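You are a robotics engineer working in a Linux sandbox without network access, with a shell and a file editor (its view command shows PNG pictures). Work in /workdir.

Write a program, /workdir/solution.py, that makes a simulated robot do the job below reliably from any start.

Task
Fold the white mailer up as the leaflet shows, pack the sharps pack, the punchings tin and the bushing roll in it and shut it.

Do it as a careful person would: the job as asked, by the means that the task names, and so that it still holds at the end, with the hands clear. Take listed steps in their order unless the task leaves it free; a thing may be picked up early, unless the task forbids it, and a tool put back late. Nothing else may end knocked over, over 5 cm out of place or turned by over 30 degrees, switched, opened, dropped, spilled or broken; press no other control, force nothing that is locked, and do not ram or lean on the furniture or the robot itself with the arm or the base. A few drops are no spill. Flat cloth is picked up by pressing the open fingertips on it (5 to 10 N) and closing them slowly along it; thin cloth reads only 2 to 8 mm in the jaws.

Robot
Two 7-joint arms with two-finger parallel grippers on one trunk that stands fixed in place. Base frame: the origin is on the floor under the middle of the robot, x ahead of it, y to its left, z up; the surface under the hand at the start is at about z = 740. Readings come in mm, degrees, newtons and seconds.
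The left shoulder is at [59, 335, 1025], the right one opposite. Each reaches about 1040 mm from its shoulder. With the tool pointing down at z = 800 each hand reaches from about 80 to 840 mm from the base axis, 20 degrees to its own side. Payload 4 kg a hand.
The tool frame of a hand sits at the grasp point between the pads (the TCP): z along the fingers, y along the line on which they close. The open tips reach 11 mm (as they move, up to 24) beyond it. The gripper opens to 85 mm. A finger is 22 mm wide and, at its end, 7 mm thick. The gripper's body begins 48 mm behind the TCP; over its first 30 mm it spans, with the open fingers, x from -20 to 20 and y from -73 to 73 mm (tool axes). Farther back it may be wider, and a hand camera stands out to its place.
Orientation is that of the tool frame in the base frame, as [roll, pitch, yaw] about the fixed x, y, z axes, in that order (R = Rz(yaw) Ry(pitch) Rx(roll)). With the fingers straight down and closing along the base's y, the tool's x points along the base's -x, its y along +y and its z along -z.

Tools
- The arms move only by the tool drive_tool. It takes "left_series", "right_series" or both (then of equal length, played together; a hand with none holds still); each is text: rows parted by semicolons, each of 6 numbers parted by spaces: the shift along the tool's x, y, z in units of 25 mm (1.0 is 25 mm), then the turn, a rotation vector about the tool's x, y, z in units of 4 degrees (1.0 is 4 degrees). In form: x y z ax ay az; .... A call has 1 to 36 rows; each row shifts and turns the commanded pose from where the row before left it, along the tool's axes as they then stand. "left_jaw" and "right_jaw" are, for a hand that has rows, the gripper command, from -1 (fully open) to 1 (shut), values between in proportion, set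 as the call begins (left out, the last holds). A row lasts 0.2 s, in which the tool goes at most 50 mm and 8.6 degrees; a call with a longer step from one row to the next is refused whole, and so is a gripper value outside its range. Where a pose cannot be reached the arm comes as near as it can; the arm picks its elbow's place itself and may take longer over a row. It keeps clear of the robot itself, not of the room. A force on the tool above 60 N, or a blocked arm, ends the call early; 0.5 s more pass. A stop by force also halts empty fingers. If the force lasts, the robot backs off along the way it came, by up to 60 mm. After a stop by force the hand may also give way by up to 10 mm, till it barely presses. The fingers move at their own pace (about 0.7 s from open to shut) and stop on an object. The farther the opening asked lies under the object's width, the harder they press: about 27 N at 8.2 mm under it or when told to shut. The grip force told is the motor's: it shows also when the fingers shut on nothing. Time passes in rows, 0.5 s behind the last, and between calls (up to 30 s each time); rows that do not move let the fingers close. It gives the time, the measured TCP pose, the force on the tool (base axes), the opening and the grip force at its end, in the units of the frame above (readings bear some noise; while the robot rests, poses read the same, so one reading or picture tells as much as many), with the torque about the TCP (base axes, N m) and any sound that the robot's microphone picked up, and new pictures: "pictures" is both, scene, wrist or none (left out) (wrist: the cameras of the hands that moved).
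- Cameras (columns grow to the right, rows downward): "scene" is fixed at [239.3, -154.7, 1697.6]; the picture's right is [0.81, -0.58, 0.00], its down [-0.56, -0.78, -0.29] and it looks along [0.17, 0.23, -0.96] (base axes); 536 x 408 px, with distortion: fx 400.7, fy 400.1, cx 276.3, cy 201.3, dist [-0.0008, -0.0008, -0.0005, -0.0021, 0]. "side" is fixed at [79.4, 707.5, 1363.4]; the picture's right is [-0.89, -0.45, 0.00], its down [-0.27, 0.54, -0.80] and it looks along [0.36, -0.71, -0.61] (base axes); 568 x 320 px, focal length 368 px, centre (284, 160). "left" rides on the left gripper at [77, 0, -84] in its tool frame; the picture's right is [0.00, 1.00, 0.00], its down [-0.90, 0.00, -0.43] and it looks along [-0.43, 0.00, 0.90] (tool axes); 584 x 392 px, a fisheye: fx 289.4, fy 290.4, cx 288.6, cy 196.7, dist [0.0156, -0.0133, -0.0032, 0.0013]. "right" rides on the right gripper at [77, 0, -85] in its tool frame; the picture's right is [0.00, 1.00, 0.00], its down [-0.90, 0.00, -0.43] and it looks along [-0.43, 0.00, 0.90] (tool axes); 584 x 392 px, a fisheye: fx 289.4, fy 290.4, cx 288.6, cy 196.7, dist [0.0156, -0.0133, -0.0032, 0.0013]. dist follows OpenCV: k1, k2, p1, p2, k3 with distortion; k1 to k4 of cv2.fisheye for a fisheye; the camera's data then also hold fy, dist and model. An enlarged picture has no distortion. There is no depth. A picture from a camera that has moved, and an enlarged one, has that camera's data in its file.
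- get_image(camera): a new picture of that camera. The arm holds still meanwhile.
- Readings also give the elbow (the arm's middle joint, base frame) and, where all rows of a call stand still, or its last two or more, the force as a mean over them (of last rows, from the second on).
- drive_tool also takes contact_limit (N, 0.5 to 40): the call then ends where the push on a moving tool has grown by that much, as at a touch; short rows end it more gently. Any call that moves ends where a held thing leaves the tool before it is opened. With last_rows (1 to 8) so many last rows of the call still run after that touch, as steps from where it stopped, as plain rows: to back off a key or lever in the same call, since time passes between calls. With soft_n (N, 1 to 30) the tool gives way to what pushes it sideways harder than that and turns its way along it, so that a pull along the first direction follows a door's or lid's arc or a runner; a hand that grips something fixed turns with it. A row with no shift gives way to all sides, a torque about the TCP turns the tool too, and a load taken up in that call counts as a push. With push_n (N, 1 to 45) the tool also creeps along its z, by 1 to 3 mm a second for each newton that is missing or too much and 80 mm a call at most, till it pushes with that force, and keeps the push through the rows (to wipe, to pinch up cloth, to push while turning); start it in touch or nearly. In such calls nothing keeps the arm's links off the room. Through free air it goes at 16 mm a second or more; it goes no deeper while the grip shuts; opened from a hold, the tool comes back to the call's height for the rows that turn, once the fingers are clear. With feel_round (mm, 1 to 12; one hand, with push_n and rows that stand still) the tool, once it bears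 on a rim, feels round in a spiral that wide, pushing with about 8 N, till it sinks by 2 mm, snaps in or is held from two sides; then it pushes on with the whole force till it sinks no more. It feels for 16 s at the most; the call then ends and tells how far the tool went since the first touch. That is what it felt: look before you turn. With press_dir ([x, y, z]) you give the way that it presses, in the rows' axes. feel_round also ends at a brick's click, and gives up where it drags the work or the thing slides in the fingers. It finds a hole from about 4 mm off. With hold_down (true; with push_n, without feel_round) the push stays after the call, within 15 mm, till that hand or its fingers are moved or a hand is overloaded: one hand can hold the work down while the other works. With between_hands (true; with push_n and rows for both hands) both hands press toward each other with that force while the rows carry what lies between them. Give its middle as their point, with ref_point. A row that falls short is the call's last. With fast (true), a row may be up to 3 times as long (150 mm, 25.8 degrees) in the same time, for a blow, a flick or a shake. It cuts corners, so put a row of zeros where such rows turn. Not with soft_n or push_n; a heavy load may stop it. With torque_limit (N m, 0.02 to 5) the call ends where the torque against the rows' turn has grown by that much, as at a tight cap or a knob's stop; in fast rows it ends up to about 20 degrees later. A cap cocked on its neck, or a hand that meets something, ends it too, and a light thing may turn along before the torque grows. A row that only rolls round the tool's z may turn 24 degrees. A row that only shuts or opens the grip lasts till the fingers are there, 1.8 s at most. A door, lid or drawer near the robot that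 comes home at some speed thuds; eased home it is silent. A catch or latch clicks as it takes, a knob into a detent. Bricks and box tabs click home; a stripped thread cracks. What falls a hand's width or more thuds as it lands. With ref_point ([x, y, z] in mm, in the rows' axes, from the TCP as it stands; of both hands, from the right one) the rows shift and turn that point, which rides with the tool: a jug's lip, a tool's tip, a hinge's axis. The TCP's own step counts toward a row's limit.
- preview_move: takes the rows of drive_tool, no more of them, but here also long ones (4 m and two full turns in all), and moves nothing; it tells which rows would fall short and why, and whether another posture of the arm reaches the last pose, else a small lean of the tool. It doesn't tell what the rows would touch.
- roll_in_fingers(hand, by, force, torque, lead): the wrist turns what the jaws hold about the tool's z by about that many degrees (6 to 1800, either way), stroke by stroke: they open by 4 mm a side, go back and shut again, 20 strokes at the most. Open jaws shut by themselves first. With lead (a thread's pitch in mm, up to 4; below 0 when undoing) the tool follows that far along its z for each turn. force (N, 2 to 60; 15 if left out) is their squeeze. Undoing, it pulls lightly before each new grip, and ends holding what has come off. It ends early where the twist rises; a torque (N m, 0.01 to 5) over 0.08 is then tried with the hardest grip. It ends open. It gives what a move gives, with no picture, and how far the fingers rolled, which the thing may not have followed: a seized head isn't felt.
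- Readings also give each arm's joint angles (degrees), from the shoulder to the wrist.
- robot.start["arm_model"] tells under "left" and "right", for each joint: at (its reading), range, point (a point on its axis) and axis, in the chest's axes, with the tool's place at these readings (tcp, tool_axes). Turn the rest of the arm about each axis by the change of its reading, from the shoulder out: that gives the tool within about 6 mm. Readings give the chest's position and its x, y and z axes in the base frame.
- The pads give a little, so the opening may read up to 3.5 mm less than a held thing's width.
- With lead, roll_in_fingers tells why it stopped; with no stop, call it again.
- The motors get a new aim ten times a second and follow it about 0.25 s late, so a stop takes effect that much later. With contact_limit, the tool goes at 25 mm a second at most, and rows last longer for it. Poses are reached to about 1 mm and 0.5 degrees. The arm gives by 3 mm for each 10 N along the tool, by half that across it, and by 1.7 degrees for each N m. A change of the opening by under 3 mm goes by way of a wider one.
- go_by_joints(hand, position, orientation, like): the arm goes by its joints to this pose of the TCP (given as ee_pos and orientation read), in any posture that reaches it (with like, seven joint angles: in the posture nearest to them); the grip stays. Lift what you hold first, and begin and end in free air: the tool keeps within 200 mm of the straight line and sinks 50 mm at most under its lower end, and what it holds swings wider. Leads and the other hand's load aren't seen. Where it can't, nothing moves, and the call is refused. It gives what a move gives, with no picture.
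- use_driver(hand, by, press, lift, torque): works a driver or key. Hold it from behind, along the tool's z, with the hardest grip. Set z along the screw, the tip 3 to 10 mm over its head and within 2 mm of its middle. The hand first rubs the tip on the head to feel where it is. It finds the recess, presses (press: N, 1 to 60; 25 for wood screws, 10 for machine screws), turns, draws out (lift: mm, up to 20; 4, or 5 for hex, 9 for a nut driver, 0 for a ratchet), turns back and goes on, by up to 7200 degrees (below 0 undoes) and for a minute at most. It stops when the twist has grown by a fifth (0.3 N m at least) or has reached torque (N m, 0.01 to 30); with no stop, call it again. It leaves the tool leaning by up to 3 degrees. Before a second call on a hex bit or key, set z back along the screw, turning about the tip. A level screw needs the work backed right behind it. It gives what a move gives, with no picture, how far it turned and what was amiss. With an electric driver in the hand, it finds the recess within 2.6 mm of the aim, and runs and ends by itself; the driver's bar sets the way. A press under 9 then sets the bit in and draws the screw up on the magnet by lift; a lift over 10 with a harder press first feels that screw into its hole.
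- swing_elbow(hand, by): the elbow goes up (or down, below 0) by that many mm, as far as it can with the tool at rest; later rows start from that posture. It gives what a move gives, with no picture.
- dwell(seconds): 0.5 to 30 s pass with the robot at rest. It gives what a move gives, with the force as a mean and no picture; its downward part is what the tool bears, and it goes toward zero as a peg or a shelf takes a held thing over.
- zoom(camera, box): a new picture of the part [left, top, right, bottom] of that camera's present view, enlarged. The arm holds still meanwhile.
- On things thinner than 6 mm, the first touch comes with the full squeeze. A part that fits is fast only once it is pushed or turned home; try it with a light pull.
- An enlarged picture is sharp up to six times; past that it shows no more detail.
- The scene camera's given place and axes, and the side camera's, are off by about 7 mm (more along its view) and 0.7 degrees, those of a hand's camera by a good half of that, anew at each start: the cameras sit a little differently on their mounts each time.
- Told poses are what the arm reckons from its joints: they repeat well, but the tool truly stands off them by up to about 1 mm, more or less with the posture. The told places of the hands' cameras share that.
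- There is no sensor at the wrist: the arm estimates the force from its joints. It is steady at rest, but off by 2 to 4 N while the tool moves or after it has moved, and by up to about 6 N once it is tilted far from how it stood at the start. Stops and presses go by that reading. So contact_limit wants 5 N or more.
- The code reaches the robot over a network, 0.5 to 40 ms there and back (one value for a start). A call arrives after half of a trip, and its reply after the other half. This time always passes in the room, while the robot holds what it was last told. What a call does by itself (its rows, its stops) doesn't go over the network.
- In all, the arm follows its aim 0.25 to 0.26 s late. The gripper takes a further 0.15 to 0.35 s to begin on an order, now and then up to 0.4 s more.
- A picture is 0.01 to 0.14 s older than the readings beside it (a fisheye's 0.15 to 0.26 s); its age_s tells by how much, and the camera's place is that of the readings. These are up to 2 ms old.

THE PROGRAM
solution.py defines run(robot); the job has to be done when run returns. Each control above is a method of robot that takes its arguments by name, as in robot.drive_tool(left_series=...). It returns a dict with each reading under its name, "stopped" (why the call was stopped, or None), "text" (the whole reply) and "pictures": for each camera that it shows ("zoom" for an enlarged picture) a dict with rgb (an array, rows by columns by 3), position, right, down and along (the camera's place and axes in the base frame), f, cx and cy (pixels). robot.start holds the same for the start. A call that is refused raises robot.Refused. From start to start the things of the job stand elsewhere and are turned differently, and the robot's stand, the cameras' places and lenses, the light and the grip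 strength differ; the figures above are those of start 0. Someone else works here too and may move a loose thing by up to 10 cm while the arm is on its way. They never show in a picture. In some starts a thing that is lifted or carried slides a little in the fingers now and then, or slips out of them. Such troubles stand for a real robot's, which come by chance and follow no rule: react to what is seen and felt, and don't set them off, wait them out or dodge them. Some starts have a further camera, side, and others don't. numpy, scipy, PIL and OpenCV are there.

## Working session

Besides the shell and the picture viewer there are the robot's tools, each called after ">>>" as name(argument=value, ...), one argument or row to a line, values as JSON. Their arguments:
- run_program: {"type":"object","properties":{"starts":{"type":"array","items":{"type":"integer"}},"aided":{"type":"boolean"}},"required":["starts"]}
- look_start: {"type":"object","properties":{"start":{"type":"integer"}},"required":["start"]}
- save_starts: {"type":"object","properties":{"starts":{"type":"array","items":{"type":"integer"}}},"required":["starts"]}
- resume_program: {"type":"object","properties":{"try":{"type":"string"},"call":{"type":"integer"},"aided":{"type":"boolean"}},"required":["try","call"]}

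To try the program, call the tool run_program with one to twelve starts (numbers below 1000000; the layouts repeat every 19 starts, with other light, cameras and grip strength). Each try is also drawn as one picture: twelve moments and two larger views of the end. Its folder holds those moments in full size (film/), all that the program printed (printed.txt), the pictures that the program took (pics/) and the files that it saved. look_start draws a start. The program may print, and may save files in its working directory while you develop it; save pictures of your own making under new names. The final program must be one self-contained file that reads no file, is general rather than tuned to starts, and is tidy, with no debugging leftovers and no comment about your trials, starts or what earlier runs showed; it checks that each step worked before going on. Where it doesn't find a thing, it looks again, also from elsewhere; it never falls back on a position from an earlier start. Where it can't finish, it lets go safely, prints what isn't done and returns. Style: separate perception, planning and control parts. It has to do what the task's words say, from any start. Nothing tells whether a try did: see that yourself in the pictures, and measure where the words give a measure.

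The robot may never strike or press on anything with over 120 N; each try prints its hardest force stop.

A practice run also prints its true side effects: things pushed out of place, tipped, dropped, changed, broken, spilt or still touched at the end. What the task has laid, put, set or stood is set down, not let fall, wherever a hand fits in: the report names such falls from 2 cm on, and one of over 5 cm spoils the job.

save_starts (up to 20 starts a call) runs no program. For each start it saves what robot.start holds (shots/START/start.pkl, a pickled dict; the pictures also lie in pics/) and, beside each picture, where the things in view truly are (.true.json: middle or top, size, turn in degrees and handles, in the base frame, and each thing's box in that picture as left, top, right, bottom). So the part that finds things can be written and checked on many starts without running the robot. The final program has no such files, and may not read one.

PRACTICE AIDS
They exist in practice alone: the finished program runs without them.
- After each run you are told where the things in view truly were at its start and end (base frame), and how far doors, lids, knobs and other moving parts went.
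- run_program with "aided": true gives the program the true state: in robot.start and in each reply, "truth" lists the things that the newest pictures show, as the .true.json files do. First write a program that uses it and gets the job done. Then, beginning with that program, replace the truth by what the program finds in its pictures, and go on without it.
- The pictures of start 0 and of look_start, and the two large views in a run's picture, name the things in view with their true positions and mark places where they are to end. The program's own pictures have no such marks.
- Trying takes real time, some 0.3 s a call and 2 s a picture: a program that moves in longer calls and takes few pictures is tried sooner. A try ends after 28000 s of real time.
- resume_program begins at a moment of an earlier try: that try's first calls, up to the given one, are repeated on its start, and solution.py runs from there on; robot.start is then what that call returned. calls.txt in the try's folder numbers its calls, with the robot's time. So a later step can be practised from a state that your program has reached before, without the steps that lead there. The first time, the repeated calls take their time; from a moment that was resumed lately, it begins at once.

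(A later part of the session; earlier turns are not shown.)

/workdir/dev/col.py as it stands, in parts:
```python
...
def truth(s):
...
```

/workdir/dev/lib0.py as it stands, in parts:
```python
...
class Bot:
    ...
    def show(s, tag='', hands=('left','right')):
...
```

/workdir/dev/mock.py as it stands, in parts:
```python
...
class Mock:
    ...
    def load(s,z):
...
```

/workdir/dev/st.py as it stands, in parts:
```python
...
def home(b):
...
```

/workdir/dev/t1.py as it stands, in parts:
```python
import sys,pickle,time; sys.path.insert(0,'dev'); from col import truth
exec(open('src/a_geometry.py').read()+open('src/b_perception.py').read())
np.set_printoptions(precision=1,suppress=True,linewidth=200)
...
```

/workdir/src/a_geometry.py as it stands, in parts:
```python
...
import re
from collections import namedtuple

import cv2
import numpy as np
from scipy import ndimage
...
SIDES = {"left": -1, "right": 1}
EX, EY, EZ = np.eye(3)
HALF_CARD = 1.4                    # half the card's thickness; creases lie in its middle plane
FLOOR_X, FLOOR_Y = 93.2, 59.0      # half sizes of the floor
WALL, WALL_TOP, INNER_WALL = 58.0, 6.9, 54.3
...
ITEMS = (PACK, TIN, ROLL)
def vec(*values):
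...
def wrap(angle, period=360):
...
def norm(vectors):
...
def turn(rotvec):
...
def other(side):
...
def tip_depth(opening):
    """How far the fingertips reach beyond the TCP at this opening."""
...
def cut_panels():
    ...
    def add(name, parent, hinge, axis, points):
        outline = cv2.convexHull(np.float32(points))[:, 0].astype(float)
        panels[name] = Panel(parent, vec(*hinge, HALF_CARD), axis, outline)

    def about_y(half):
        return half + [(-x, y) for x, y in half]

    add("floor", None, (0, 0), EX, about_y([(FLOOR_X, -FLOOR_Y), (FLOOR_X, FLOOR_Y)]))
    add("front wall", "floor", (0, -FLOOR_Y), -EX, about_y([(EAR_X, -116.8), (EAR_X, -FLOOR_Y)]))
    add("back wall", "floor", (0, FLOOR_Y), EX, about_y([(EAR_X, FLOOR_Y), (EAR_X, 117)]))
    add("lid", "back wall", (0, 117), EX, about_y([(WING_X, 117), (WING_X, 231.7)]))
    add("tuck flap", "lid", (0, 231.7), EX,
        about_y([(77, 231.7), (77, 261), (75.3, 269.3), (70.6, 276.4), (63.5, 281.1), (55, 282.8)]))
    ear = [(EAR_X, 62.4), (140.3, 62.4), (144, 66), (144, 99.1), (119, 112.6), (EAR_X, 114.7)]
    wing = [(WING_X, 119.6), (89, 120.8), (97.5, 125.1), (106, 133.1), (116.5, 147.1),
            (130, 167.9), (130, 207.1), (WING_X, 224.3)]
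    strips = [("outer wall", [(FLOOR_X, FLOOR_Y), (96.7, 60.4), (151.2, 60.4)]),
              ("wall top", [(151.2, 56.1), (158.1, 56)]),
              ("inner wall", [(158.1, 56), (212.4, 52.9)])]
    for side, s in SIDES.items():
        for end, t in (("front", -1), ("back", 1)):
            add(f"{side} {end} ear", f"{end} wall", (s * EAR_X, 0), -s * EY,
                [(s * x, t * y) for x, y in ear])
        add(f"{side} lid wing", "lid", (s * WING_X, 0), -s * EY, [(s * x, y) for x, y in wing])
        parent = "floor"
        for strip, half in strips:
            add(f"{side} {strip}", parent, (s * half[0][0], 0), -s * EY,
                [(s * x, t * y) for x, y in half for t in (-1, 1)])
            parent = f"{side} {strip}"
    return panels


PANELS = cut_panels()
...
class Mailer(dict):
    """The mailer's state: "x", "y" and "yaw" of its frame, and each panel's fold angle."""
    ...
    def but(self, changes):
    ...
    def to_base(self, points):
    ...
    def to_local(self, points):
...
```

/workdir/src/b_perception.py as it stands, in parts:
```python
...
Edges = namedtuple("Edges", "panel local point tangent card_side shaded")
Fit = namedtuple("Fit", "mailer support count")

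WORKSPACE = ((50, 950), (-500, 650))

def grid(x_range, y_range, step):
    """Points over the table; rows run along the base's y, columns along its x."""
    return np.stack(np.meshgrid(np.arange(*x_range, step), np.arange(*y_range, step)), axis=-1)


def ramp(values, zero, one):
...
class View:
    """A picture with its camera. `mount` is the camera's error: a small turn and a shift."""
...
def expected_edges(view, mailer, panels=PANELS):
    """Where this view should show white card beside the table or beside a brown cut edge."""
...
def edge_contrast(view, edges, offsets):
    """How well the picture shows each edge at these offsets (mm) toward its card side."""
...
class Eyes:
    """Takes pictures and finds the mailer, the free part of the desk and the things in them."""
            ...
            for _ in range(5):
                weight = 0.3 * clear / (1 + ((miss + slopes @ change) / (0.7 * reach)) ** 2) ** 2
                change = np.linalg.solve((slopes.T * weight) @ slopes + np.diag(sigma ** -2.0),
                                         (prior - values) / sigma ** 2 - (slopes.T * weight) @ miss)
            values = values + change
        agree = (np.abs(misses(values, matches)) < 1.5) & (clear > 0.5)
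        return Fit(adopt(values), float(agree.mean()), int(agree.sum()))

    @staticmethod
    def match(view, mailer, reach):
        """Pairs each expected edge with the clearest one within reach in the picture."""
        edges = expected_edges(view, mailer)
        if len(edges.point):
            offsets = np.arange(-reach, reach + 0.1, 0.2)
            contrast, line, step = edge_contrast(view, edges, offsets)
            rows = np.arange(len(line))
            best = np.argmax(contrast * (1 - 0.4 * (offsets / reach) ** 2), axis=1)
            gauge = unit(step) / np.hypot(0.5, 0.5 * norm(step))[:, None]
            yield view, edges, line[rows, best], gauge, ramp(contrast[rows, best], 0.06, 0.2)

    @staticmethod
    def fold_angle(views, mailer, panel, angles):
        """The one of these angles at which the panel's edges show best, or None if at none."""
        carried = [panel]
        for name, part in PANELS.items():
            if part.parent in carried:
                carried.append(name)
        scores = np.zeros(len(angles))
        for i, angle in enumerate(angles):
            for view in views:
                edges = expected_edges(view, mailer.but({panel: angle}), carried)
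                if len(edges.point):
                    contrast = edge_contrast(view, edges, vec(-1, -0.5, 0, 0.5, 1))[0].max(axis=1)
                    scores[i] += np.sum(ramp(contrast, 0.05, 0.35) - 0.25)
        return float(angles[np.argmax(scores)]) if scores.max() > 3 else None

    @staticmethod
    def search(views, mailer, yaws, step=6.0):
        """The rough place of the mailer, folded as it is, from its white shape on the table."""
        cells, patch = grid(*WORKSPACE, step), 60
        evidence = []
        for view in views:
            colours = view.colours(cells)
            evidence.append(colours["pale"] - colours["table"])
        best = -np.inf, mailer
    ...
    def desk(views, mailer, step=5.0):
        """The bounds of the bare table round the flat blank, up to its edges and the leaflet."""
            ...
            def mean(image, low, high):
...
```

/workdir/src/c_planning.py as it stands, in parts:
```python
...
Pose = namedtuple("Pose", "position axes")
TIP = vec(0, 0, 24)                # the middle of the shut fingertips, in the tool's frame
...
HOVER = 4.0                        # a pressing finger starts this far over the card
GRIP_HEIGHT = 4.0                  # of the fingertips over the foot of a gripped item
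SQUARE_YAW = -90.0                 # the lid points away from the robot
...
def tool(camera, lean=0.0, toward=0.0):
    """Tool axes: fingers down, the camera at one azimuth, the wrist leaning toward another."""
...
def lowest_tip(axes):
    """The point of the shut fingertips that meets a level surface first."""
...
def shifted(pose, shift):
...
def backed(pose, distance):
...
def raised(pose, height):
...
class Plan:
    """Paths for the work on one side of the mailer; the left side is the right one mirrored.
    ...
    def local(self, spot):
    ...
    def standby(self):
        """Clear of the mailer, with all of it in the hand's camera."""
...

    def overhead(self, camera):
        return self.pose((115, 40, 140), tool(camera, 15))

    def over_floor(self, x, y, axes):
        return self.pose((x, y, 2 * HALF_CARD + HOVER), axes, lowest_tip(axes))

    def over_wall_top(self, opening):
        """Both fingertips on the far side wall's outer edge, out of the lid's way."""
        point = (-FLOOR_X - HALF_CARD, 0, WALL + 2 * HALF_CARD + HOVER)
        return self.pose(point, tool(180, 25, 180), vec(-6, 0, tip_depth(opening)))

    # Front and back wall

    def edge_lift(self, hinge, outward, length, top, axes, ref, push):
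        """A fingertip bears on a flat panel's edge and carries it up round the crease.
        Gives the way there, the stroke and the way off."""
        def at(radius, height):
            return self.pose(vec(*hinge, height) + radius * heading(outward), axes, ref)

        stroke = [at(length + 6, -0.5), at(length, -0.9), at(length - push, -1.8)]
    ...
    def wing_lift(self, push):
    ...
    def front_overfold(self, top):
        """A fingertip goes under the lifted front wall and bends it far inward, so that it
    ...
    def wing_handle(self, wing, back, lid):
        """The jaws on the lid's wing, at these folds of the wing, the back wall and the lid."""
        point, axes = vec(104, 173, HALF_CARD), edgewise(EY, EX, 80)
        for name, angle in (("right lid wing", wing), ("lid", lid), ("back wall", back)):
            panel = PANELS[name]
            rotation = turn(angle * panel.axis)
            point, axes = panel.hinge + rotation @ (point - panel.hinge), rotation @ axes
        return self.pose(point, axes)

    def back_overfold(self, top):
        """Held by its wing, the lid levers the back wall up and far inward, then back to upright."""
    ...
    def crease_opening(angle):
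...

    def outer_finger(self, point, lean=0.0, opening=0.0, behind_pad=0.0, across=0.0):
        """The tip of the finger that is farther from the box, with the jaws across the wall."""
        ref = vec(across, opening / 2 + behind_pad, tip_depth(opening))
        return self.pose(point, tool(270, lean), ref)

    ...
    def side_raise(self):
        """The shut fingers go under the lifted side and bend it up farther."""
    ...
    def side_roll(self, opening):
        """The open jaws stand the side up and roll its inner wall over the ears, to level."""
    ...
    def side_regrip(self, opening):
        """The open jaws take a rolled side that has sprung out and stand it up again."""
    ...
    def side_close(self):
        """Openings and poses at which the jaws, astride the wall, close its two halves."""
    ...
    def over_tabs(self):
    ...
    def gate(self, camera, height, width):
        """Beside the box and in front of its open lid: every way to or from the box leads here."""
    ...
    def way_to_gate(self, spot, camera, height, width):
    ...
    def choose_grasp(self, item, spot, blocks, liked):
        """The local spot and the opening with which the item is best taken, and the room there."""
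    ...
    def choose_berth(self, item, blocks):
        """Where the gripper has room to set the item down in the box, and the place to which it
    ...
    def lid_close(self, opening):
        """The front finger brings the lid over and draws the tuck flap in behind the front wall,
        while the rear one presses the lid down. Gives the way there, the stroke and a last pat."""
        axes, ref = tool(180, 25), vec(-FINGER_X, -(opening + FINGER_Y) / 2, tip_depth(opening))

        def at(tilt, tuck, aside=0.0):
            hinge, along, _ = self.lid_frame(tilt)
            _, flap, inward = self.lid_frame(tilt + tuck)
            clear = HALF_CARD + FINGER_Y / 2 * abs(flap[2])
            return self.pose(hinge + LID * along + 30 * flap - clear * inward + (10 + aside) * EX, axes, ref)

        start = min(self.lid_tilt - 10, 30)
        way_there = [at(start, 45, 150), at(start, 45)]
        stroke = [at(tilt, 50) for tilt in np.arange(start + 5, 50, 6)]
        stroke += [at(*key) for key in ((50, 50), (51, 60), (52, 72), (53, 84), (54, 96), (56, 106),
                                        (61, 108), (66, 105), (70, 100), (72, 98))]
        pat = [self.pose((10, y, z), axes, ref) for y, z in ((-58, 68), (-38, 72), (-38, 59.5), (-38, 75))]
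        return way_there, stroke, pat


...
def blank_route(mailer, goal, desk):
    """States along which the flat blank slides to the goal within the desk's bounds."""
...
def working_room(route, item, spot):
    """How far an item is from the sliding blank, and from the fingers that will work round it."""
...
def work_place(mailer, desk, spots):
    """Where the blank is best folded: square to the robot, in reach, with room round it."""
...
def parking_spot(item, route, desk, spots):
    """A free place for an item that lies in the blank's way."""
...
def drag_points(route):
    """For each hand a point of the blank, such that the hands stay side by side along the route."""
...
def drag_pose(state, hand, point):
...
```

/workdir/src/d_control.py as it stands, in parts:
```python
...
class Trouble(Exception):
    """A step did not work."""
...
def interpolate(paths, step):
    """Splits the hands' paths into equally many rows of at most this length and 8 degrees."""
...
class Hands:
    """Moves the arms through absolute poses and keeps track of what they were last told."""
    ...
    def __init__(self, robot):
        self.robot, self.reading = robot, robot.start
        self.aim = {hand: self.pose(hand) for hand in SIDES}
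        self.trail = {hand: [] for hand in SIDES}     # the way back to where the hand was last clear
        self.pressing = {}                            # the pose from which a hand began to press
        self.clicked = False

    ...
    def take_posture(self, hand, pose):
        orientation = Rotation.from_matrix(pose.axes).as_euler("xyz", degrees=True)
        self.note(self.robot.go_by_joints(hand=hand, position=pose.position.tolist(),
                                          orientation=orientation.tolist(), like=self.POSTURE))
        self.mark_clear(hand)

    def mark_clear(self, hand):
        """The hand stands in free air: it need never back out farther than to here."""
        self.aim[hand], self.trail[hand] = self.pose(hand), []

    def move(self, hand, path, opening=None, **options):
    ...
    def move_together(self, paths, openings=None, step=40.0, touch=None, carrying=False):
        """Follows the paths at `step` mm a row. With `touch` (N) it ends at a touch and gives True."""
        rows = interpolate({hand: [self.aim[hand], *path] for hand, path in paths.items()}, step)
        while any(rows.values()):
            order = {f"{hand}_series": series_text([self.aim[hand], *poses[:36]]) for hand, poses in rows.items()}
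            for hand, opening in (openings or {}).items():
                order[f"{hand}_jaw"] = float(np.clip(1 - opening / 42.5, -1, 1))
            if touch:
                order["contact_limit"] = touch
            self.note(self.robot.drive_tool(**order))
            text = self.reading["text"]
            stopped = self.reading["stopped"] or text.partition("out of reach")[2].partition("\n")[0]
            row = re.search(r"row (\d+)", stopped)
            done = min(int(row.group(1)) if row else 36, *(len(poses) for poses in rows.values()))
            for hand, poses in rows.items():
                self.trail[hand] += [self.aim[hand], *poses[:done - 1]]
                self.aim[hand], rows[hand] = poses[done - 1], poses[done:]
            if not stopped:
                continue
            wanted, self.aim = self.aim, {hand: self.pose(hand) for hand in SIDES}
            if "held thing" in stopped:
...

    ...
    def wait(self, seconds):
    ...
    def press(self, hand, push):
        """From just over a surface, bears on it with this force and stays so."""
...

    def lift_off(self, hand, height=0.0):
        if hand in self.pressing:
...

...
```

```bash
cd /workdir; python - <<'E'
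import re
p='src/c_planning.py'; s=open(p).read()
s=s.replace('outer_finger','inner_finger').replace('The tip of the finger that is farther from the box, with the jaws across the wall.',"Places the tip of the finger nearer the box's middle, with the jaws across the wall.")
s=s.replace('''    def overhead(self, camera):''','''    def way_to_standby(self, pose):
        """First up, then out to the hand's own side."""
        tip = (pose.position + pose.axes @ TIP - self.mailer.origin) @ self.axes
        up = raised(pose, max(90 - tip[2], 0))
        return [up, shifted(up, max(140 - tip[0], 0) * self.axes[:, 0]), self.standby()]

    def overhead(self, camera):''')
s=s.replace('''    def over_floor(self''','''    def lookouts(self):
        """Poses from which the hand's camera sees the table beside the mailer."""
        return [self.pose((x, y, 200), tool(camera)) for x, y, camera in
                ((300, 0, 180), (300, 170, 180), (230, 60, 180), (150, -60, 250))]

    def over_floor(self''')
open(p,'w').write(s)

p='src/b_perception.py'; s=open(p).read()
a=s.index('    @staticmethod\n    def fold_angle'); b=s.index('    @staticmethod\n    def search')
s=s[:a]+'''    @staticmethod
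    def likeliest(views, mailer, options):
        """The mailer with that one of these sets of fold angles at which its edges show best."""
        moved = []
        for name, panel in PANELS.items():
            if name in options[0] or panel.parent in moved:
                moved.append(name)
        scores = np.zeros(len(options))
        for i, option in enumerate(options):
            for view in views:
                edges = expected_edges(view, mailer.but(option), moved)
                if len(edges.point):
                    contrast = edge_contrast(view, edges, np.linspace(-1.5, 1.5, 7))[0].max(axis=1)
                    scores[i] += np.sum(ramp(contrast, 0.05, 0.35) - 0.25)
        return mailer.but(options[np.argmax(scores)])

    def follow(self, views, mailer, loose, options=()):
        """Fits a mailer that has moved little. `loose` are the panels that may have swung a bit;
        `options` are the sets of fold angles in which the last step may have left it."""
        freedom = {"x": 5, "y": 5, "yaw": 2, **dict.fromkeys(loose, 5)}
        fit = self.fit(views, mailer, freedom)
        return self.fit(views, self.likeliest(views, fit.mailer, options), freedom) if options else fit

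    def locate(self, views, mailer, swing, calibrate=False):
        """Finds a mailer that may lie anywhere, turned by up to this much."""
        rough = self.search(views, mailer, mailer["yaw"] + np.arange(-swing, swing, 4.0))
        return self.fit(views, rough, {"x": 20, "y": 20, "yaw": 5}, (16, 12, 8, 5, 3, 2, 2), calibrate)

'''+s[b:]
open(p,'w').write(s)

p='src/d_control.py'; s=open(p).read()
s=s.replace('''        self.trail = {hand''','''        self.opening = {hand: self.width(hand) for hand in SIDES}
        self.trail = {hand''')
s=s.replace('''like=self.POSTURE))
        self.mark_clear(hand)''','''like=self.POSTURE))
        self.aim[hand] = self.pose(hand)
        self.mark_clear(hand)''')
s=s.replace('''        self.aim[hand], self.trail[hand] = self.pose(hand), []''','''        self.trail[hand] = []''')
s=s.replace('''        rows = interpolate({hand''','''        self.opening.update(openings or {})
        rows = interpolate({hand''')
s=s.replace('''self.trail[hand] += [self.aim[hand], *poses[:done - 1]]''','''self.trail[hand] += [(self.opening[hand], pose) for pose in [self.aim[hand], *poses[:done - 1]]]''')
a=s.index('    def lift_off')
s=s[:a]+'''    def slide(self, paths):
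        """Takes pressing hands along these paths, each with its push kept."""
        pushed = {hand: [shifted(pose, self.aim[hand].position - self.pressing[hand].position) for pose in path]
                  for hand, path in paths.items()}
        self.move_together(pushed, step=10)
        self.pressing.update({hand: path[-1] for hand, path in paths.items()})

    def lift_off(self, *hands):
        paths = {hand: [self.pressing.pop(hand)] for hand in hands if hand in self.pressing}
        if paths:
            self.move_together(paths, step=8)

    def back_out(self, hand):
        """Goes back the way that the hand came, with the jaws as they were on it."""
        self.pressing.pop(hand, None)
        for opening, stretch in groupby(self.trail[hand][::-1], key=lambda entry: entry[0]):
            self.grip(hand, opening)
            self.move(hand, [pose for _, pose in stretch])
        self.mark_clear(hand)


'''
open(p,'w').write(s)
p='src/a_geometry.py'; s=open(p).read()
s=s.replace('from collections import namedtuple\n','from collections import namedtuple\nfrom functools import partial\nfrom itertools import groupby\n')
open(p,'w').write(s)
E
cat > src/e_job.py <<'E'
# ---------------------------------------------------------------------------------------------
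# The job
# ---------------------------------------------------------------------------------------------


def require(condition, complaint):
    if not condition:
        raise Trouble(complaint)


def folds(panel, low, high):
    return [{panel: angle} for angle in np.arange(low, high + 1, 3.0)]


class Job:
    """The steps of the job. Each looks at what is left to do, does it and checks it, so that a
    step that fails can simply be taken again. Between steps a hand either stands by or holds."""

    ATTEMPTS = 4

    def __init__(self, robot):
        self.robot, self.hands, self.eyes = robot, Hands(robot), Eyes(robot)
        self.mailer, self.desk, self.spots = Mailer(x=np.mean(WORKSPACE[0])), None, {}
        self.loose = set()                         # panels that are bent but not yet held fast
        self.held_at = None
        self.failures = 0                          # of the present step

    def steps(self):
        steps = [("find the mailer and the things", self.survey),
                 ("lay the blank square", self.square_up),
                 ("fold up the front wall", self.fold_front_wall),
                 ("fold up the back wall", self.fold_back_wall)]
        for side, end in (("right", "back"), ("right", "front"), ("left", "front"), ("left", "back")):
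            steps.append((f"fold in the {side} {end} ear", partial(self.fold_ear, side, end)))
        steps += [(f"roll and lock the {side} side", partial(self.fold_side, side)) for side in ("left", "right")]
        steps += [(f"fold in the {side} lid wing", partial(self.fold_wing, side)) for side in ("right", "left")]
        steps += [("fold the tuck flap", self.fold_tuck_flap)]
        steps += [(f"pack the {item.name}", partial(self.pack, item)) for item in ITEMS]
        return steps + [("shut the lid", self.shut_lid)]

    def attempt(self, what, step):
        for self.failures in range(self.ATTEMPTS):
            try:
                step()
                return True
            except (Trouble, self.robot.Refused) as trouble:
                print(f"Could not {what}: {trouble}")
                self.withdraw()
        return False

    def withdraw(self):
        """Lets go safely: each hand undoes its last moves, the holding one last, and stands by."""
        self.held_at = None
        for hand in sorted(SIDES, key=lambda hand: hand in self.hands.pressing):
            for action in (self.hands.back_out, self.stand_by) if self.desk else ():
                try:
                    action(hand)
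                except (Trouble, self.robot.Refused) as trouble:
                    print(f"While the {hand} hand withdrew: {trouble}")

    def plan(self, side="right"):
        return Plan(self.mailer, side)

    # Looking

    def look(self, cameras=None):
        self.hands.wait(0.5)
        return self.eyes.look(self.hands.reading, cameras)

    def track(self, options=()):
        """Looks how the mailer now lies and is folded; gives how far it has shifted."""
        before, views = self.mailer.origin, self.look(list(SIDES))
        fit = self.eyes.follow(views, self.mailer, sorted(self.loose), options)
        if not fit.sound:
            views = self.look()
            found = self.eyes.locate(views, self.mailer, 60).mailer
            fit = self.eyes.follow(views, found, sorted(self.loose), options)
            require(fit.sound, "the mailer does not look as it should")
        self.mailer = fit.mailer
        return norm(self.mailer.origin - before)

    def measure(self, panel, expected, low, high):
        """The angle at which a panel has come to rest."""
        self.mailer[panel] = expected
        self.loose.add(panel)
        self.track(folds(panel, low, high))
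        return self.mailer[panel]

    def survey(self):
        rough = self.eyes.locate(self.look(), self.mailer, 180, calibrate=True)
        middle = rough.mailer["y"] if rough.sound else 100 * self.failures - 50
        for hand, s in SIDES.items():
            self.hands.take_posture(hand, Pose(vec(440, middle - 200 * s, 980), tool(90 * s)))
        views = self.look()
        fit = self.eyes.locate(views, rough.mailer, 180, calibrate=True)
        require(fit.sound, "no flat white blank is to be seen")
        self.mailer, self.desk = fit.mailer, self.eyes.desk(views, fit.mailer)
        for item in ITEMS:
            self.find(item, views)

    def find(self, item, views=None):
        """Looks for an item all over the desk, from one place after another."""
        for lookout in [None] + self.plan().lookouts():
            if lookout:
                self.hands.move("right", [lookout])
            spot = self.eyes.find_on_desk(self.look() if lookout or not views else views, item, self.desk)
            if spot:
                self.spots[item] = spot
                return spot
        raise Trouble(f"the {item.name} is not to be seen")

    def calibrate(self):
        """Finds how the hands' cameras sit on their mounts, from the blank seen two ways round."""
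        views = []
        for camera in (95, 260):
            self.hands.move_together({hand: [self.plan(hand).overhead(camera)] for hand in SIDES})
            views += self.look(None if views else list(SIDES))
        fit = self.eyes.locate(views, self.mailer, 40, calibrate=True)
        require(fit.sound, "the blank does not look as it should")
        self.mailer = fit.mailer

    # Holding

    def stand_by(self, *hands):
        if any(hand in self.hands.pressing for hand in hands):
            self.hands.lift_off(*hands)
        if not self.hands.pressing:
            self.held_at = None
        for hand in hands:
            self.hands.mark_clear(hand)
        self.hands.move_together({hand: self.plan(hand).way_to_standby(self.hands.aim[hand]) for hand in hands})
        for hand in hands:
            self.hands.mark_clear(hand)

    def hold(self, side, place):
        """The other hand presses the mailer to the table for the work on this side."""
        hand = other(side)
        if self.held_at != (side, place):
            if self.hands.pressing:
                self.stand_by(*self.hands.pressing)
            pose, opening, _ = self.plan(side).hold(place)
            self.hands.move(hand, [raised(pose, 80)], opening)
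            self.track()
            pose, _, push = self.plan(side).hold(place)
            self.hands.move(hand, [raised(pose, 80), pose])
            self.hands.press(hand, push)
            self.held_at = side, place

    # Laying out

    def square_up(self):
        """Slides the blank to where both hands can work on it, after clearing its way."""
        if self.failures:
            self.survey()
        goal = work_place(self.mailer, self.desk, self.spots)
        route = blank_route(self.mailer, goal, self.desk)
        for item in ITEMS:
            if working_room(route, item, self.spots[item]) < 0:
                self.set_aside(item, parking_spot(item, route, self.desk, self.spots))
        points = drag_points(route)
        self.hands.move_together({hand: [raised(drag_pose(self.mailer, hand, points[hand]), 70)] for hand in SIDES},
                                 dict.fromkeys(SIDES, 0))
        require(self.track() < 25, "it has been moved")
        paths = {hand: [drag_pose(state, hand, points[hand]) for state in blank_route(self.mailer, goal, self.desk)]
                 for hand in SIDES}
        self.hands.move_together({hand: path[:1] for hand, path in paths.items()})
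        for hand in SIDES:
            self.hands.press(hand, -8 * EZ)
        self.hands.slide(paths)
        self.mailer = goal
        self.stand_by(*SIDES)
        self.calibrate()
        self.stand_by(*SIDES)
        require(norm(self.mailer.origin - goal.origin) < 10 and abs(wrap(self.mailer["yaw"] - SQUARE_YAW)) < 5,
                "it did not follow the fingers")

    def set_aside(self, item, spot):
        plan = self.plan()
        place = plan.local(spot)
        self.pick_up(item, place.yaw)
        self.hands.move("right", [raised(self.hands.aim["right"], 35), plan.grasp(place, 40, item.width)], carrying=True)
        self.set_down(item, plan, place, 0)
        self.spots[item] = spot

    # Folding

    def lift_edge(self, side, paths):
        """`paths` makes a plan's way there, stroke and way off for a given push."""
        self.hands.move(side, paths(self.plan(side))[0][:1], 0)
        self.track()
        way_there, stroke, way_off = paths(self.plan(side))
        self.hands.move(side, way_there)
        self.hands.move(side, stroke, step=6)
        self.hands.move(side, way_off, step=12)
        self.hands.mark_clear(side)

    def fold_front_wall(self):
        self.hold("right", "behind the front wall")
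        if self.mailer["front wall"] < 18:
            self.lift_edge("right", partial(Plan.front_lift, push=11 + self.failures))
            require(self.measure("front wall", 30, 0, 60) > 18, "its edge slipped off the finger")
        way_in, way_out = self.plan().front_overfold(155 + 2 * self.failures)
        self.hands.move("right", way_in[:1], 0)
        self.hands.move("right", way_in[1:], step=15)
        self.hands.wait(8)
        self.hands.move("right", way_out)
        self.stand_by("right")
        require(self.measure("front wall", 88, 0, 120) > 80, "it sprang back")

    def fold_back_wall(self):
        if self.mailer["back wall"] < 15 and self.mailer["right lid wing"] < 25:
            self.hold("right", "on the lid")
            self.hands.move("right", [raised(self.plan().wing_lift(0)[0][0], 40)])
            self.lift_edge("right", partial(Plan.wing_lift, push=10 + self.failures))
            self.hands.move("right", [raised(self.hands.aim["right"], 50)])
            require(self.measure("right lid wing", 36, 0, 75) > 25, "the lid's wing slipped off the finger")
        self.hold("right", "out of the back wall's way")
        way_in, way_out = self.plan().back_overfold(156 + self.failures)
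        self.pinch("right", way_in[0], 32, 41)
        self.hands.move("right", way_in)
        self.hands.wait(8)
        self.hands.move("right", way_out)
        self.unpinch("right", 32, 56)
        self.stand_by("right")
        self.mailer.update({"back wall": 83, "lid": -31, "right lid wing": 12})
        self.loose |= {"back wall", "lid"}
        self.track([{"back wall": back, "lid": lid} for back in range(65, 100, 6) for lid in range(-50, -10, 3)])
        require(self.mailer["back wall"] > 76, "it sprang back")

    def pinch(self, hand, pose, opening, run_up):
        self.hands.move(hand, [backed(pose, run_up + 40), backed(pose, run_up)], opening)
        self.hands.move(hand, [pose], step=20)
        require(1 < self.hands.grip(hand, 0) < 6, "the jaws missed the card")

    def unpinch(self, hand, opening, distance):
        self.hands.grip(hand, opening)
        self.hands.move(hand, [backed(self.hands.aim[hand], distance)])
        self.hands.mark_clear(hand)

    def crease_flap(self, side, paths, opening, top):
        way_there, sweep, creasing, way_off = paths(opening, top)
        self.hands.move(side, way_there, opening)
        self.hands.move(side, sweep + [creasing], step=12)
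        self.hands.grip(side, Plan.crease_opening(top))
        self.hands.wait(4 + 2 * self.failures)
        self.hands.grip(side, opening)
        self.hands.move(side, way_off, step=15)
        self.stand_by(side)

    def fold_ear(self, side, end):
        self.hold(side, "on the floor")
        self.track()
        self.crease_flap(side, partial(self.plan(side).ear_fold, end), 34, 157 + 4 * self.failures)
        require(self.measure(f"{side} {end} ear", 90, -45, 135) > 80, "it sprang back")

    def fold_side(self, side):
        strips = [f"{side} {strip}" for strip in ("outer wall", "wall top", "inner wall")]
        self.hold(side, "on the floor")
        if self.mailer[strips[0]] < 10:
            self.lift_edge(side, partial(Plan.shoulder_lift, push=6 + self.failures))
            require(self.measure(strips[0], 17, 0, 45) > 10, "its edge slipped off the finger")
        plan = self.plan(side)
        if self.mailer[strips[1]] < 20:
            way_there, arc, way_back = plan.side_raise()
            roll = plan.side_roll(52)
            self.hands.move(side, way_there, 0)
            self.hands.move(side, arc, step=15)
            self.hands.move(side, way_back + roll[:1])
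        else:
            roll = plan.side_regrip(52)
            self.hands.move(side, roll[:1])
        self.hands.grip(side, 52)
        self.hands.move(side, roll[1:], step=15)
        self.lock_side(side, plan)
        locked = dict(zip(strips, (90, 86, 93)))
        self.mailer.update(locked)
        self.loose -= {strips[0], f"{side} front ear", f"{side} back ear"}
        self.track([locked] + [dict(zip(strips, (outer, 57, inner))) for outer in range(35, 70, 3) for inner in (25, 37, 49)])
        require(self.mailer[strips[0]] > 80, "its tabs did not catch")

    def lock_side(self, side, plan):
        """Squeezes the double wall shut and presses its tabs home."""
        for opening, pose in plan.side_close():
            self.hands.grip(side, opening)
            self.hands.move(side, [pose])
        self.hands.grip(side, 8)
        for _ in range(4):
            width = self.hands.grip(side, 0)
            if width < 10.7:
                break
            self.hands.grip(side, width - 1)
        self.unpinch(side, 22, 50)
        if width < 10.7:
            self.hands.grip(side, 0)
            self.hands.move(side, [plan.over_tabs()])
            self.hands.press(side, -22 * EZ)
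        self.stand_by(side)

    def fold_wing(self, side):
        wing = f"{side} lid wing"
        self.hold(side, "on the floor")
        self.track()
        plan = self.plan(side)
        if self.mailer[wing] < 45:
            grip = partial(plan.wing_grip, tilt=plan.lid_tilt + 4)
            self.pinch(side, grip(0), 60, 90)
            self.hands.move(side, [grip(a) for a in (*range(8, 121, 8), *range(112, 55, -8))])
            self.unpinch(side, 38, 60)
        self.crease_flap(side, plan.wing_fold, 38, 162 + 3 * self.failures)
        require(self.measure(wing, 94, 0, 135) > 88, "it sprang back")

    def fold_tuck_flap(self):
        self.hold("left", "on the floor")
        plan = self.plan("left")
        grip = partial(plan.tuck_grip, tilt=plan.lid_tilt)
        start = self.mailer["tuck flap"]
        self.pinch("left", grip(start), 60, 80)
        self.hands.move("left", [grip(a) for a in (*np.linspace(start, 104 + 8 * self.failures, 14), *range(96, 47, -8))])
        self.unpinch("left", 38, 90)
        self.stand_by("left", "right")
        require(self.measure("tuck flap", 50, 0, 90) > 38, "it sprang back")

    # Packing

    def in_box(self, item):
        return np.all(np.abs(self.plan().local(self.spots[item]).xy) < (FLOOR_X, FLOOR_Y))

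    def obstacles(self, item):
        others = {thing: spot for thing, spot in self.spots.items() if thing is not item}
        return self.plan().obstacles(self.desk, others)

    def pick_up(self, item, liked):
        """Comes down over the item, looking again on the way, and grips it."""
        height = 110
        for _ in range(6):
            grasp, opening, room = self.plan().choose_grasp(item, self.spots[item], self.obstacles(item), liked)
            require(room > 0, "the fingers have no room round it")
            self.hands.move("right", [self.plan().grasp(grasp, h, item.width) for h in (max(height, 45), height)], opening)
            if height == GRIP_HEIGHT:
                require(abs(self.hands.grip("right", 0) - item.width) < 5, "the jaws missed it")
                return grasp
            before = self.spots[item]
            self.spots[item] = self.eyes.find_near(self.look(["right"]), item, before.xy)
            if not self.spots[item]:
                self.spots[item] = before
                self.hands.move("right", [self.plan().grasp(grasp, 110, item.width)])
                self.find(item)
                height = 110
            else:
                height = 45 if height == 110 else GRIP_HEIGHT
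        raise Trouble("it is not where it seemed to be")

    def set_down(self, item, plan, place, floor):
        self.hands.move("right", [plan.grasp(place, floor + GRIP_HEIGHT + 7, item.width)], step=25, carrying=True)
        self.hands.move("right", [plan.grasp(place, floor + GRIP_HEIGHT - 0.8, item.width)], step=5, carrying=True)
        self.hands.grip("right", item.width + 6)
        self.hands.mark_clear("right")
        self.hands.move("right", [plan.grasp(place, 70, item.width)])
        self.hands.mark_clear("right")

    def pack(self, item):
        self.track()
        self.find(item)
        if not self.in_box(item):
            choice = self.plan().choose_berth(item, self.obstacles(item))
            require(choice, "there is no room for it in the box")
            berth, goal = choice
            grasp = self.pick_up(item, berth.yaw)
            self.hands.move("right", self.plan().way_to_gate(grasp, berth.yaw, 40, item.width), carrying=True)
            self.hands.move("right", [self.plan().gate(berth.yaw, 78, item.width)], carrying=True)
            self.track()
            plan = self.plan()
            self.hands.move("right", [plan.gate(berth.yaw, 78, item.width), plan.grasp(berth, 78, item.width)], carrying=True)
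            self.set_down(item, plan, berth, 2 * HALF_CARD)
            if goal is not None:
                self.hands.grip("right", 0)
                self.hands.move("right", plan.push(item, berth, goal), step=12)
                self.hands.move("right", [raised(self.hands.aim["right"], 70)])
                self.hands.mark_clear("right")
            expected = self.mailer.to_base([*(berth.xy if goal is None else goal), 0])[:2]
            spot = self.eyes.find_near(self.look(), item, expected)
            self.stand_by("right")
            require(spot, "it is not to be seen in the box")
            self.spots[item] = spot
        require(self.in_box(item), "it lies outside the box")

    # Shutting

    def shut_lid(self):
        self.hold("right", "on the far side wall")
        self.track()
        way_there, stroke, pat = self.plan().lid_close(46)
        self.hands.move("right", way_there, 46)
        self.hands.move("right", stroke)
        self.hands.move("right", pat, step=10)
        self.stand_by("right")
        self.stand_by("left")
        shut = {"back wall": 86, "lid": 93, "tuck flap": 85}
        self.mailer.update(shut)
        self.loose = {"back wall", "lid"}
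        self.track([shut] + [{"back wall": 86, "lid": lid, "tuck flap": 55} for lid in range(-40, 85, 3)])
        require(self.mailer["back wall"] + self.mailer["lid"] > 174, "it did not stay down")


def run(robot):
    job = Job(robot)
    steps = job.steps()
    for index, (what, step) in enumerate(steps):
        if not job.attempt(what, step):
            print("Not done:", "; ".join(what for what, _ in steps[index:]))
            return
    print("The mailer is folded, packed and shut.")
E
python - <<'E'
p='/workdir/src/c_planning.py'; s=open(p).read()
a=s.index('    def over_floor'); b=s.index('    # Front and back wall')
s=s[:a]+'''    def hold(self, place):
        """The other hand's pose just over a place, its opening and the force with which it presses."""
        if place == "on the far side wall":
            point = (-FLOOR_X - HALF_CARD, 0, WALL + 2 * HALF_CARD + HOVER)
            return self.pose(point, tool(180, 25, 180), vec(-6, 0, tip_depth(80))), 80, -30 * EZ
        xy, axes, bias = {"behind the front wall": ((0, 15), tool(90, 30, 120), -4 * EY),
                          "on the lid": ((-25, 185), tool(90, 25, 180), 4 * EX),
                          "out of the back wall's way": ((-10, -32), tool(-85, 17, -90), 0),
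                          "on the floor": ((-25, 0), tool(0, 30, 180), 0)}[place]
        return self.pose((*xy, 2 * HALF_CARD + HOVER), axes, lowest_tip(axes)), 0, self.axes @ (bias - 36 * EZ)

'''+s[b:]
open(p,'w').write(s)
p='/workdir/src/b_perception.py'; s=open(p).read()
s=s.replace('''Fit = namedtuple("Fit", "mailer support count")
''','')
s=s.replace('''def grid(x_range''','''class Fit(namedtuple("Fit", "mailer support count")):
    """A fitted mailer, with the share and the number of its expected edges that the pictures show."""

    @property
    def sound(self):
        return self.support > 0.45 and self.count > 30


def grid(x_range''')
s=s.rstrip()+'''

    def find_near(self, views, item, xy):
        spot, score = self.find(views, item, xy, vec(1, 1) * (item.length / 2 + 45), 1.0)
        return spot if score > 0.2 and norm(spot.xy - xy) < 25 else None

    def find_on_desk(self, views, item, desk):
        low, high = vec(desk.near - 30, desk.right), vec(desk.far + 30, desk.left + 10)
        spot, score = self.find(views, item, (low + high) / 2, (high - low) / 2, 2.5)
        return spot if score > 0.2 else None


'''
open(p,'w').write(s)
E
```

```text
(no output)
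```

```bash
cd /workdir; cat > dev/wrap.py <<'E'

# ======== DEV WRAPPER ========
import pickle, time, traceback
np.set_printoptions(precision=1, suppress=True, linewidth=200)
_LOG = open('log.txt', 'w')
_print = print
def log(*a): _print(*a, file=_LOG, flush=True)
def print(*a): log('PRINT', *a)
SH = {'x':'x','y':'y','yaw':'yaw','front wall':'F','back wall':'B','lid':'lid','tuck flap':'tuck','left front ear':'LFe','left back ear':'LBe','right front ear':'RFe','right back ear':'RBe',
 'left outer wall':'Lo','left wall top':'Lt','left inner wall':'Li','right outer wall':'Ro','right wall top':'Rt','right inner wall':'Ri','left lid wing':'Lw','right lid wing':'Rw'}
class Count:
    def __init__(s, r): s._r=r; s.n=0; s.start=r.start; s.Refused=r.Refused; s.T={}; s.fresh={}; s.t=0; s.calls=open('moves.txt','w')
    def __getattr__(s, k):
        def f(**kw):
            s.n+=1; z=getattr(s._r,k)(**kw); s.t=z.get('time_s',s.t)
            if k!='get_image': s.fresh={}
            for t in z.get('truth',[]): s.T[t['name']]=t; s.fresh[t['name']]=t
            if k!='get_image':
                extra=[l for l in z['text'].split('\n') if not l.startswith(('time_s','left_','right_','chest','left joints','right joints'))]
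                if extra and k=='drive_tool': log('  ',s.n,'!!',' | '.join(extra).replace('; the commanded pose is now the measured one','')[:200])
                m=JOB.mailer; o=[]
                for h in SIDES:
                    R=Rotation.from_euler('xyz',z[h+'_orientation'],degrees=True).as_matrix()
                    o.append('%s%s %s F%s w%.1f'%(h[0],'*' if h+'_series' in kw else ' ',m.to_local(z[h+'_ee_pos']+R@TIP),np.array(z[h+'_contact_force'])@m.axes,z[h+'_width']))
                _print(s.n,'%.0f'%s.t,k[:5],*o,file=s.calls,flush=True)
            return z
        return f
_vi=View.__init__
def _init(s,camera,picture,mount,reading):
    _vi(s,camera,picture,mount,reading); s.raw=(camera,{**s.lens,'png':cv2.imencode('.png',picture['rgb'])[1]},{k:v for k,v in reading.items() if k not in('pictures','truth')})
View.__init__=_init
def true_state(T):
    t={k:T['white mailer '+k]['now'] for k in SH if 'white mailer '+k in T}
    if 'white mailer' in T: m=T['white mailer']; t.update(x=m['centre'][0],y=m['centre'][1],yaw=m['yaw'])
    return t
def spy(name):
    g=getattr(Eyes,name)
    def f(s,views,*a,**k):
        mounts={c:m.copy() for c,m in s.mounts.items()}; r=g(s,views,*a,**k)
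        plain=[dict(x) if isinstance(x,Mailer) else tuple(x) if isinstance(x,tuple) else x for x in a]
        if OPT.get('save',1): pickle.dump(dict(views=[v.raw for v in views],mounts=mounts,args=plain,kw=k,truth=dict(ROB.T),fresh=list(ROB.fresh),step=STEP),open('p%04d_%s_%s.pkl'%(ROB.n,name,a[0].name[:2] if isinstance(a[0],Item) else ''),'wb'))
        if isinstance(r,Fit):
            t=true_state(ROB.fresh); m=r.mailer
            e={k:wrap(m[k]-v) if k=='yaw' else m[k]-v for k,v in t.items()}
            show=[k for k in SH if k not in('x','y','yaw') and (abs(e.get(k,0))>4 or abs(m[k]-OLD.get(k,0))>4)]; OLD.update({k:m[k] for k in show})
            log('  ',ROB.n,name[:3],'%.2f/%d'%r[1:],vec(m['x'],m['y'],m['yaw']),'e',vec(*[e.get(k,np.nan) for k in('x','y','yaw')]) if t else '',*['%s=%.0f'%(SH[k],m[k])+('(%.0f)'%t[k] if k in t else '') for k in show])
            bad={k:t[k] for k in e if abs(e[k])>(6 if k in('x','y') else 3 if k=='yaw' else 12)}
            if OPT.get('fix') and name=='follow' and (bad or not r.sound):
                log('   OVERRIDE',[SH[k] for k in bad]); r=Fit(m.but(t if set(bad)&{'x','y','yaw'} else bad),1.,999)
        else:
            t=ROB.T.get(a[0].name); log('  ',ROB.n,name,a[0].name,r and (r.xy,round(r.yaw)),'score %.2f'%SCORE[0],*(['e',r.xy-t['centre'][:2] if r else t['centre'],t.get('tilt')] if t else []))
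        return r
    setattr(Eyes,name,f)
_find=Eyes.find; SCORE=[0]; OLD={}
def _f(*a,**k):
    r=_find(*a,**k); SCORE[0]=r[1]; return r
Eyes.find=staticmethod(_f)
for _n in ('follow','locate','find_near','find_on_desk'): spy(_n)
def _plain(x):
    if isinstance(x,Mailer): return ('@M',dict(x))
    if isinstance(x,tuple) and hasattr(x,'_fields'): return ('@N',type(x).__name__,[_plain(v) for v in x])
    if isinstance(x,dict): return ('@D',[(_plain(k),_plain(v)) for k,v in x.items()])
    if isinstance(x,(list,tuple)): return type(x)(_plain(v) for v in x)
    return x
def _back(x):
    if isinstance(x,tuple) and x and isinstance(x[0],str):
        if x[0]=='@M': return Mailer(x[1])
        if x[0]=='@N':
            v=globals()[x[1]](*[_back(v) for v in x[2]]); return next(i for i in ITEMS if i.name==v.name) if x[1]=='Item' else v
        if x[0]=='@D': return {_back(k):_back(v) for k,v in x[1]}
    if isinstance(x,(list,tuple)): return type(x)(_back(v) for v in x)
    return x
def run(robot):
    global ROB,JOB,STEP
    ROB=Count(robot); first=0
    if OPT.get('from'): ROB.start={**robot.start,'pictures':{}}; z=_back(pickle.load(open(OPT['from'],'rb'))); ROB.start={**z['hands']['reading'],'pictures':{}}
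    JOB=job=Job(ROB); parts=dict(job=job,hands=job.hands,eyes=job.eyes)
    if OPT.get('from'):
        ROB.n=z['n']; ROB.T=z['T']; first=z['next']
        for k,o in parts.items(): o.__dict__.update(z[k])
    for i,(STEP,step) in list(enumerate(job.steps()))[first:OPT.get('to',99)+1]:
        t=time.process_time(); log('==',i,STEP)
        try: ok=job.attempt(STEP,step)
        except Exception: log(traceback.format_exc()); _print('crash'); return
        log('   ->',ok,'n',ROB.n,'t%.0f cpu%.0f'%(ROB.t,time.process_time()-t))
        if not ok: _print('Not done:',STEP); return
        pickle.dump(_plain(dict(n=ROB.n,T=ROB.T,next=i+1,**{k:{a:v for a,v in o.__dict__.items() if a not in('robot','hands','eyes')} for k,o in parts.items()})),open('s%d.pkl'%i,'wb'))
E
cat > dev/build.py <<'E'
# usage: build.py final | [fix=1] [to=N] [from=RUN:STEP] [tries=N]
import sys,glob,pickle
src='\n\n\n'.join(open(f).read().strip() for f in sorted(glob.glob('/workdir/src/*.py')))+'\n'
if sys.argv[1:]!=['final']:
    o=dict(a.split('=') for a in sys.argv[1:]); o={k:int(v) if v.isdigit() else v for k,v in o.items()}
    if 'from' in o:
        d,st=o['from'].split(':'); o['from']=fn=glob.glob(f'/workdir/runs/{d}*/s{st}.pkl')[0]; print('resume',fn.split('/')[3],'call',dict(pickle.load(open(fn,'rb'))[1])['n'])
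    src+=open('/workdir/dev/wrap.py').read()+f'OPT={o!r}\n'
    if 'tries' in o: src+=f'Job.ATTEMPTS={o["tries"]}\n'
    if 'patch' in o: src+=open('/workdir/dev/'+o['patch']).read()
open('/workdir/solution.py','w').write(src)
E
cat > dev/off.py <<'E'
import glob,pickle,sys,time
exec('\n'.join(open(f).read() for f in sorted(glob.glob('/workdir/src/*.py'))))
np.set_printoptions(precision=1,suppress=True,linewidth=200)
E
cat > dev/t1.py <<'E'
exec(open('/workdir/dev/off.py').read()); sys.path.insert(0,'dev'); from col import truth
for s in range(19):
    st=pickle.load(open(f'shots/{s}/start.pkl','rb')); T=truth(s)
    class R:
        start=st
        def get_image(s,camera): return st
    e=Eyes(R()); t=time.time(); V=e.look(st,['scene','left','right']); f=e.locate(V,Mailer(x=500),180,True); w=T['white mailer']; err=lambda m:vec(m['x'],m['y'],m['yaw'])-[*w['centre'][:2],w['yaw']]
    d=e.desk(V,f.mailer); sp={it:e.find_on_desk(V,it,d) for it in ITEMS}
    o=[p and round(norm(p.xy-T[it.name]['centre'][:2])) for it,p in sp.items()]; sp={k:v for k,v in sp.items() if v}
    g=work_place(f.mailer,d,sp); r=blank_route(f.mailer,g,d); rooms=[round(working_room(r,it,p)) for it,p in sp.items()]
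    print(s,err(f.mailer),o,'goal',vec(g['x'],g['y']),vec(r[-1]['x']-g['x'],r[-1]['y']-g['y']),rooms,[(p:=parking_spot(it,r,d,sp)).xy.round().tolist()+[round(working_room(r,it,p))] for it,q in zip(sp,rooms) if q<0],*[v[:2].round() for v in drag_points(r).values()],'%.1f'%(time.time()-t))
E
python dev/t1.py
```

```text
0 [-3.19 -4.43  0.04] [7, 6, 4] goal [405. 210.] [0. 0.] [64, 18, 29] [] [-109.  -12.] [109.  12.] 2.1
1 [ 0.45 -1.1   0.21] [2, 6, 2] goal [422. 210.] [0. 0.] [100, 37, 25] [] [-110.    6.] [110.  -6.] 2.0
2 [-1.38 -0.39 -0.21] [0, 8, 3] goal [405. 180.] [0. 0.] [9, 96, 45] [] [-105.   34.] [105. -33.] 2.0
3 [ 0.9  -4.64 -0.12] [2, 3, 6] goal [385. 175.] [0. 0.] [22, 38, 81] [] [-110.   -6.] [110.   6.] 2.0
4 [2.43 0.25 0.31] [1, 4, 1] goal [385. 160.] [0. 0.] [8, -29, 55] [[270.0, -75.0, 33]] [-106.   28.] [106. -28.] 2.1
5 [-0.23 -4.28 -0.27] [4, 4, 2] goal [412. 105.] [0. 0.] [79, 35, 45] [] [-104.   36.] [104. -35.] 2.1
6 [ 0.14 -3.3  -0.29] [0, 2, 1] goal [422.  75.] [0. 0.] [5, 30, 17] [] [-110.    6.] [110.  -6.] 2.0
7 [ 1.21 -3.13  0.38] [4, 1, 2] goal [405. 165.] [0. 0.] [45, 86, 24] [] [-109.   13.] [109. -13.] 2.0
8 [-1.98  0.28 -0.05] [4, 5, 1] goal [405. 110.] [0. 0.] [71, 31, 56] [] [-109.  -12.] [109.  13.] 2.0
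9 [-1.47 -2.86 -0.14] [3, 4, 3] goal [405. 210.] [0. 0.] [-5, 11, 77] [[465.0, -80.0, 29]] [-68. 121.] [ 68. -76.] 2.9
10 [ 0.64 -1.17 -0.12] [3, 1, 3] goal [422. 100.] [0. 0.] [59, 29, 35] [] [-110.   10.] [110. -10.] 2.0
11 [-1.66 -3.91 -0.09] [6, 3, 5] goal [405. 115.] [0. 0.] [20, 17, 81] [] [-108.   19.] [108. -18.] 2.0
12 [ 2.06 -2.56  0.03] [2, 5, 2] goal [385. 115.] [0. 0.] [34, 46, 66] [] [-108.  -21.] [108.  21.] 2.1
13 [ 3.19 -2.75 -0.16] [2, 2, 2] goal [405. 105.] [0. 0.] [82, -28, 11] [[545.0, -125.0, 33]] [-108.   21.] [108. -21.] 2.3
14 [ 1.06 -3.1  -0.04] [2, 2, 1] goal [380. 175.] [0. 0.] [26, 113, 74] [] [-110.    7.] [110.  -7.] 2.1
15 [-0.98 -3.52 -0.39] [4, 3, 2] goal [405. 130.] [0. 0.] [54, 26, 89] [] [-78.  51.] [ 78. -44.] 2.1
16 [-2.78 -4.36 -0.26] [6, 5, 7] goal [417.  75.] [0. 0.] [27, 37, 87] [] [-110.    1.] [110.  -1.] 2.1
17 [3.88 1.45 0.02] [6, 9, 5] goal [427. 180.] [0. 0.] [82, 25, 1] [] [-106.   29.] [106. -28.] 2.1
18 [-4.06 -1.9  -0.03] [6, 4, 3] goal [380. 105.] [0. 0.] [110, 33, 30] [] [-110.    8.] [110.  -8.] 2.1
```

```bash
cd /workdir; cat > dev/dry.py <<'E'
exec(open('/workdir/dev/off.py').read())
def require(c,m): pass
for s in map(int,sys.argv[1:]):
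    st=pickle.load(open(f'shots/{s}/start.pkl','rb'))
    class R:
        start=st; Refused=KeyboardInterrupt; z=dict(st); t=0; far=0; near=999; n=0
        def get_image(s,camera): R.n+=1; return st
        def dwell(s,seconds): R.t+=seconds; return dict(s.z)
        def go_by_joints(s,hand,position,orientation,like): s.z[hand+'_ee_pos']=position; s.z[hand+'_orientation']=orientation; return dict(s.z)
        def drive_tool(s,**k):
            for h,sg in SIDES.items():
                if h+'_series' not in k: continue
                p=vec(*s.z[h+'_ee_pos']); A=Rotation.from_euler('xyz',s.z[h+'_orientation'],degrees=True).as_matrix()
                rows=[np.array(r.split(),float) for r in k[h+'_series'].split(';')]; assert len(rows)<=36
                for r in rows:
                    assert norm(r[:3])<=2 and norm(r[3:])<=2.15; p=p+A@r[:3]*25; A=A@turn(r[3:]*4)
                    d=norm(p-310*A[:,2]-vec(59,-335*sg,1025)); R.far=max(R.far,d); R.near=min(R.near,d)
                s.z[h+'_ee_pos']=p; s.z[h+'_orientation']=Rotation.from_matrix(A).as_euler('xyz',degrees=True)
                if h+'_jaw' in k: s.z[h+'_width']=(1-k[h+'_jaw'])*42.5
            R.t+=0.5+0.2*len(rows); return dict(s.z)
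    def press(s,h,push): s.pressing[h]=s.aim[h]
    Hands.press=press; j=Job(R())
    for i,(w,f) in enumerate(j.steps()):
        R.far=0;R.near=999; f()
        if R.far>700 or R.near<300: print(s,w,round(R.near),round(R.far))
        j.eyes.follow=lambda v,m,l,o=():Fit(m,1,99); j.eyes.locate=lambda v,m,*a,**k:Fit(m,1,99); j.eyes.find_near=lambda v,i,xy:Spot(xy,j.spots[i].yaw if norm(xy-j.spots[i].xy)<9 else 90); j.eyes.find_on_desk=lambda v,i,d:j.spots[i]
    print(s,'t',R.t,'pics',R.n)
E
python dev/dry.py 1 4 6 9 18
```

```text
1 fold up the back wall 275 713
1 fold in the right back ear 274 514
1 fold in the left front ear 268 522
1 roll and lock the left side 285 498
1 fold in the right lid wing 365 730
1 fold in the left lid wing 368 723
1 fold the tuck flap 365 721
1 pack the sharps pack 365 719Traceback (most recent call last):
  File "/workdir/dev/dry.py", line 24, in <module>
    R.far=0;R.near=999; f()
                        ~^^
  File "<string>", line 1509, in pack
TypeError: cannot unpack non-iterable NoneType object
```

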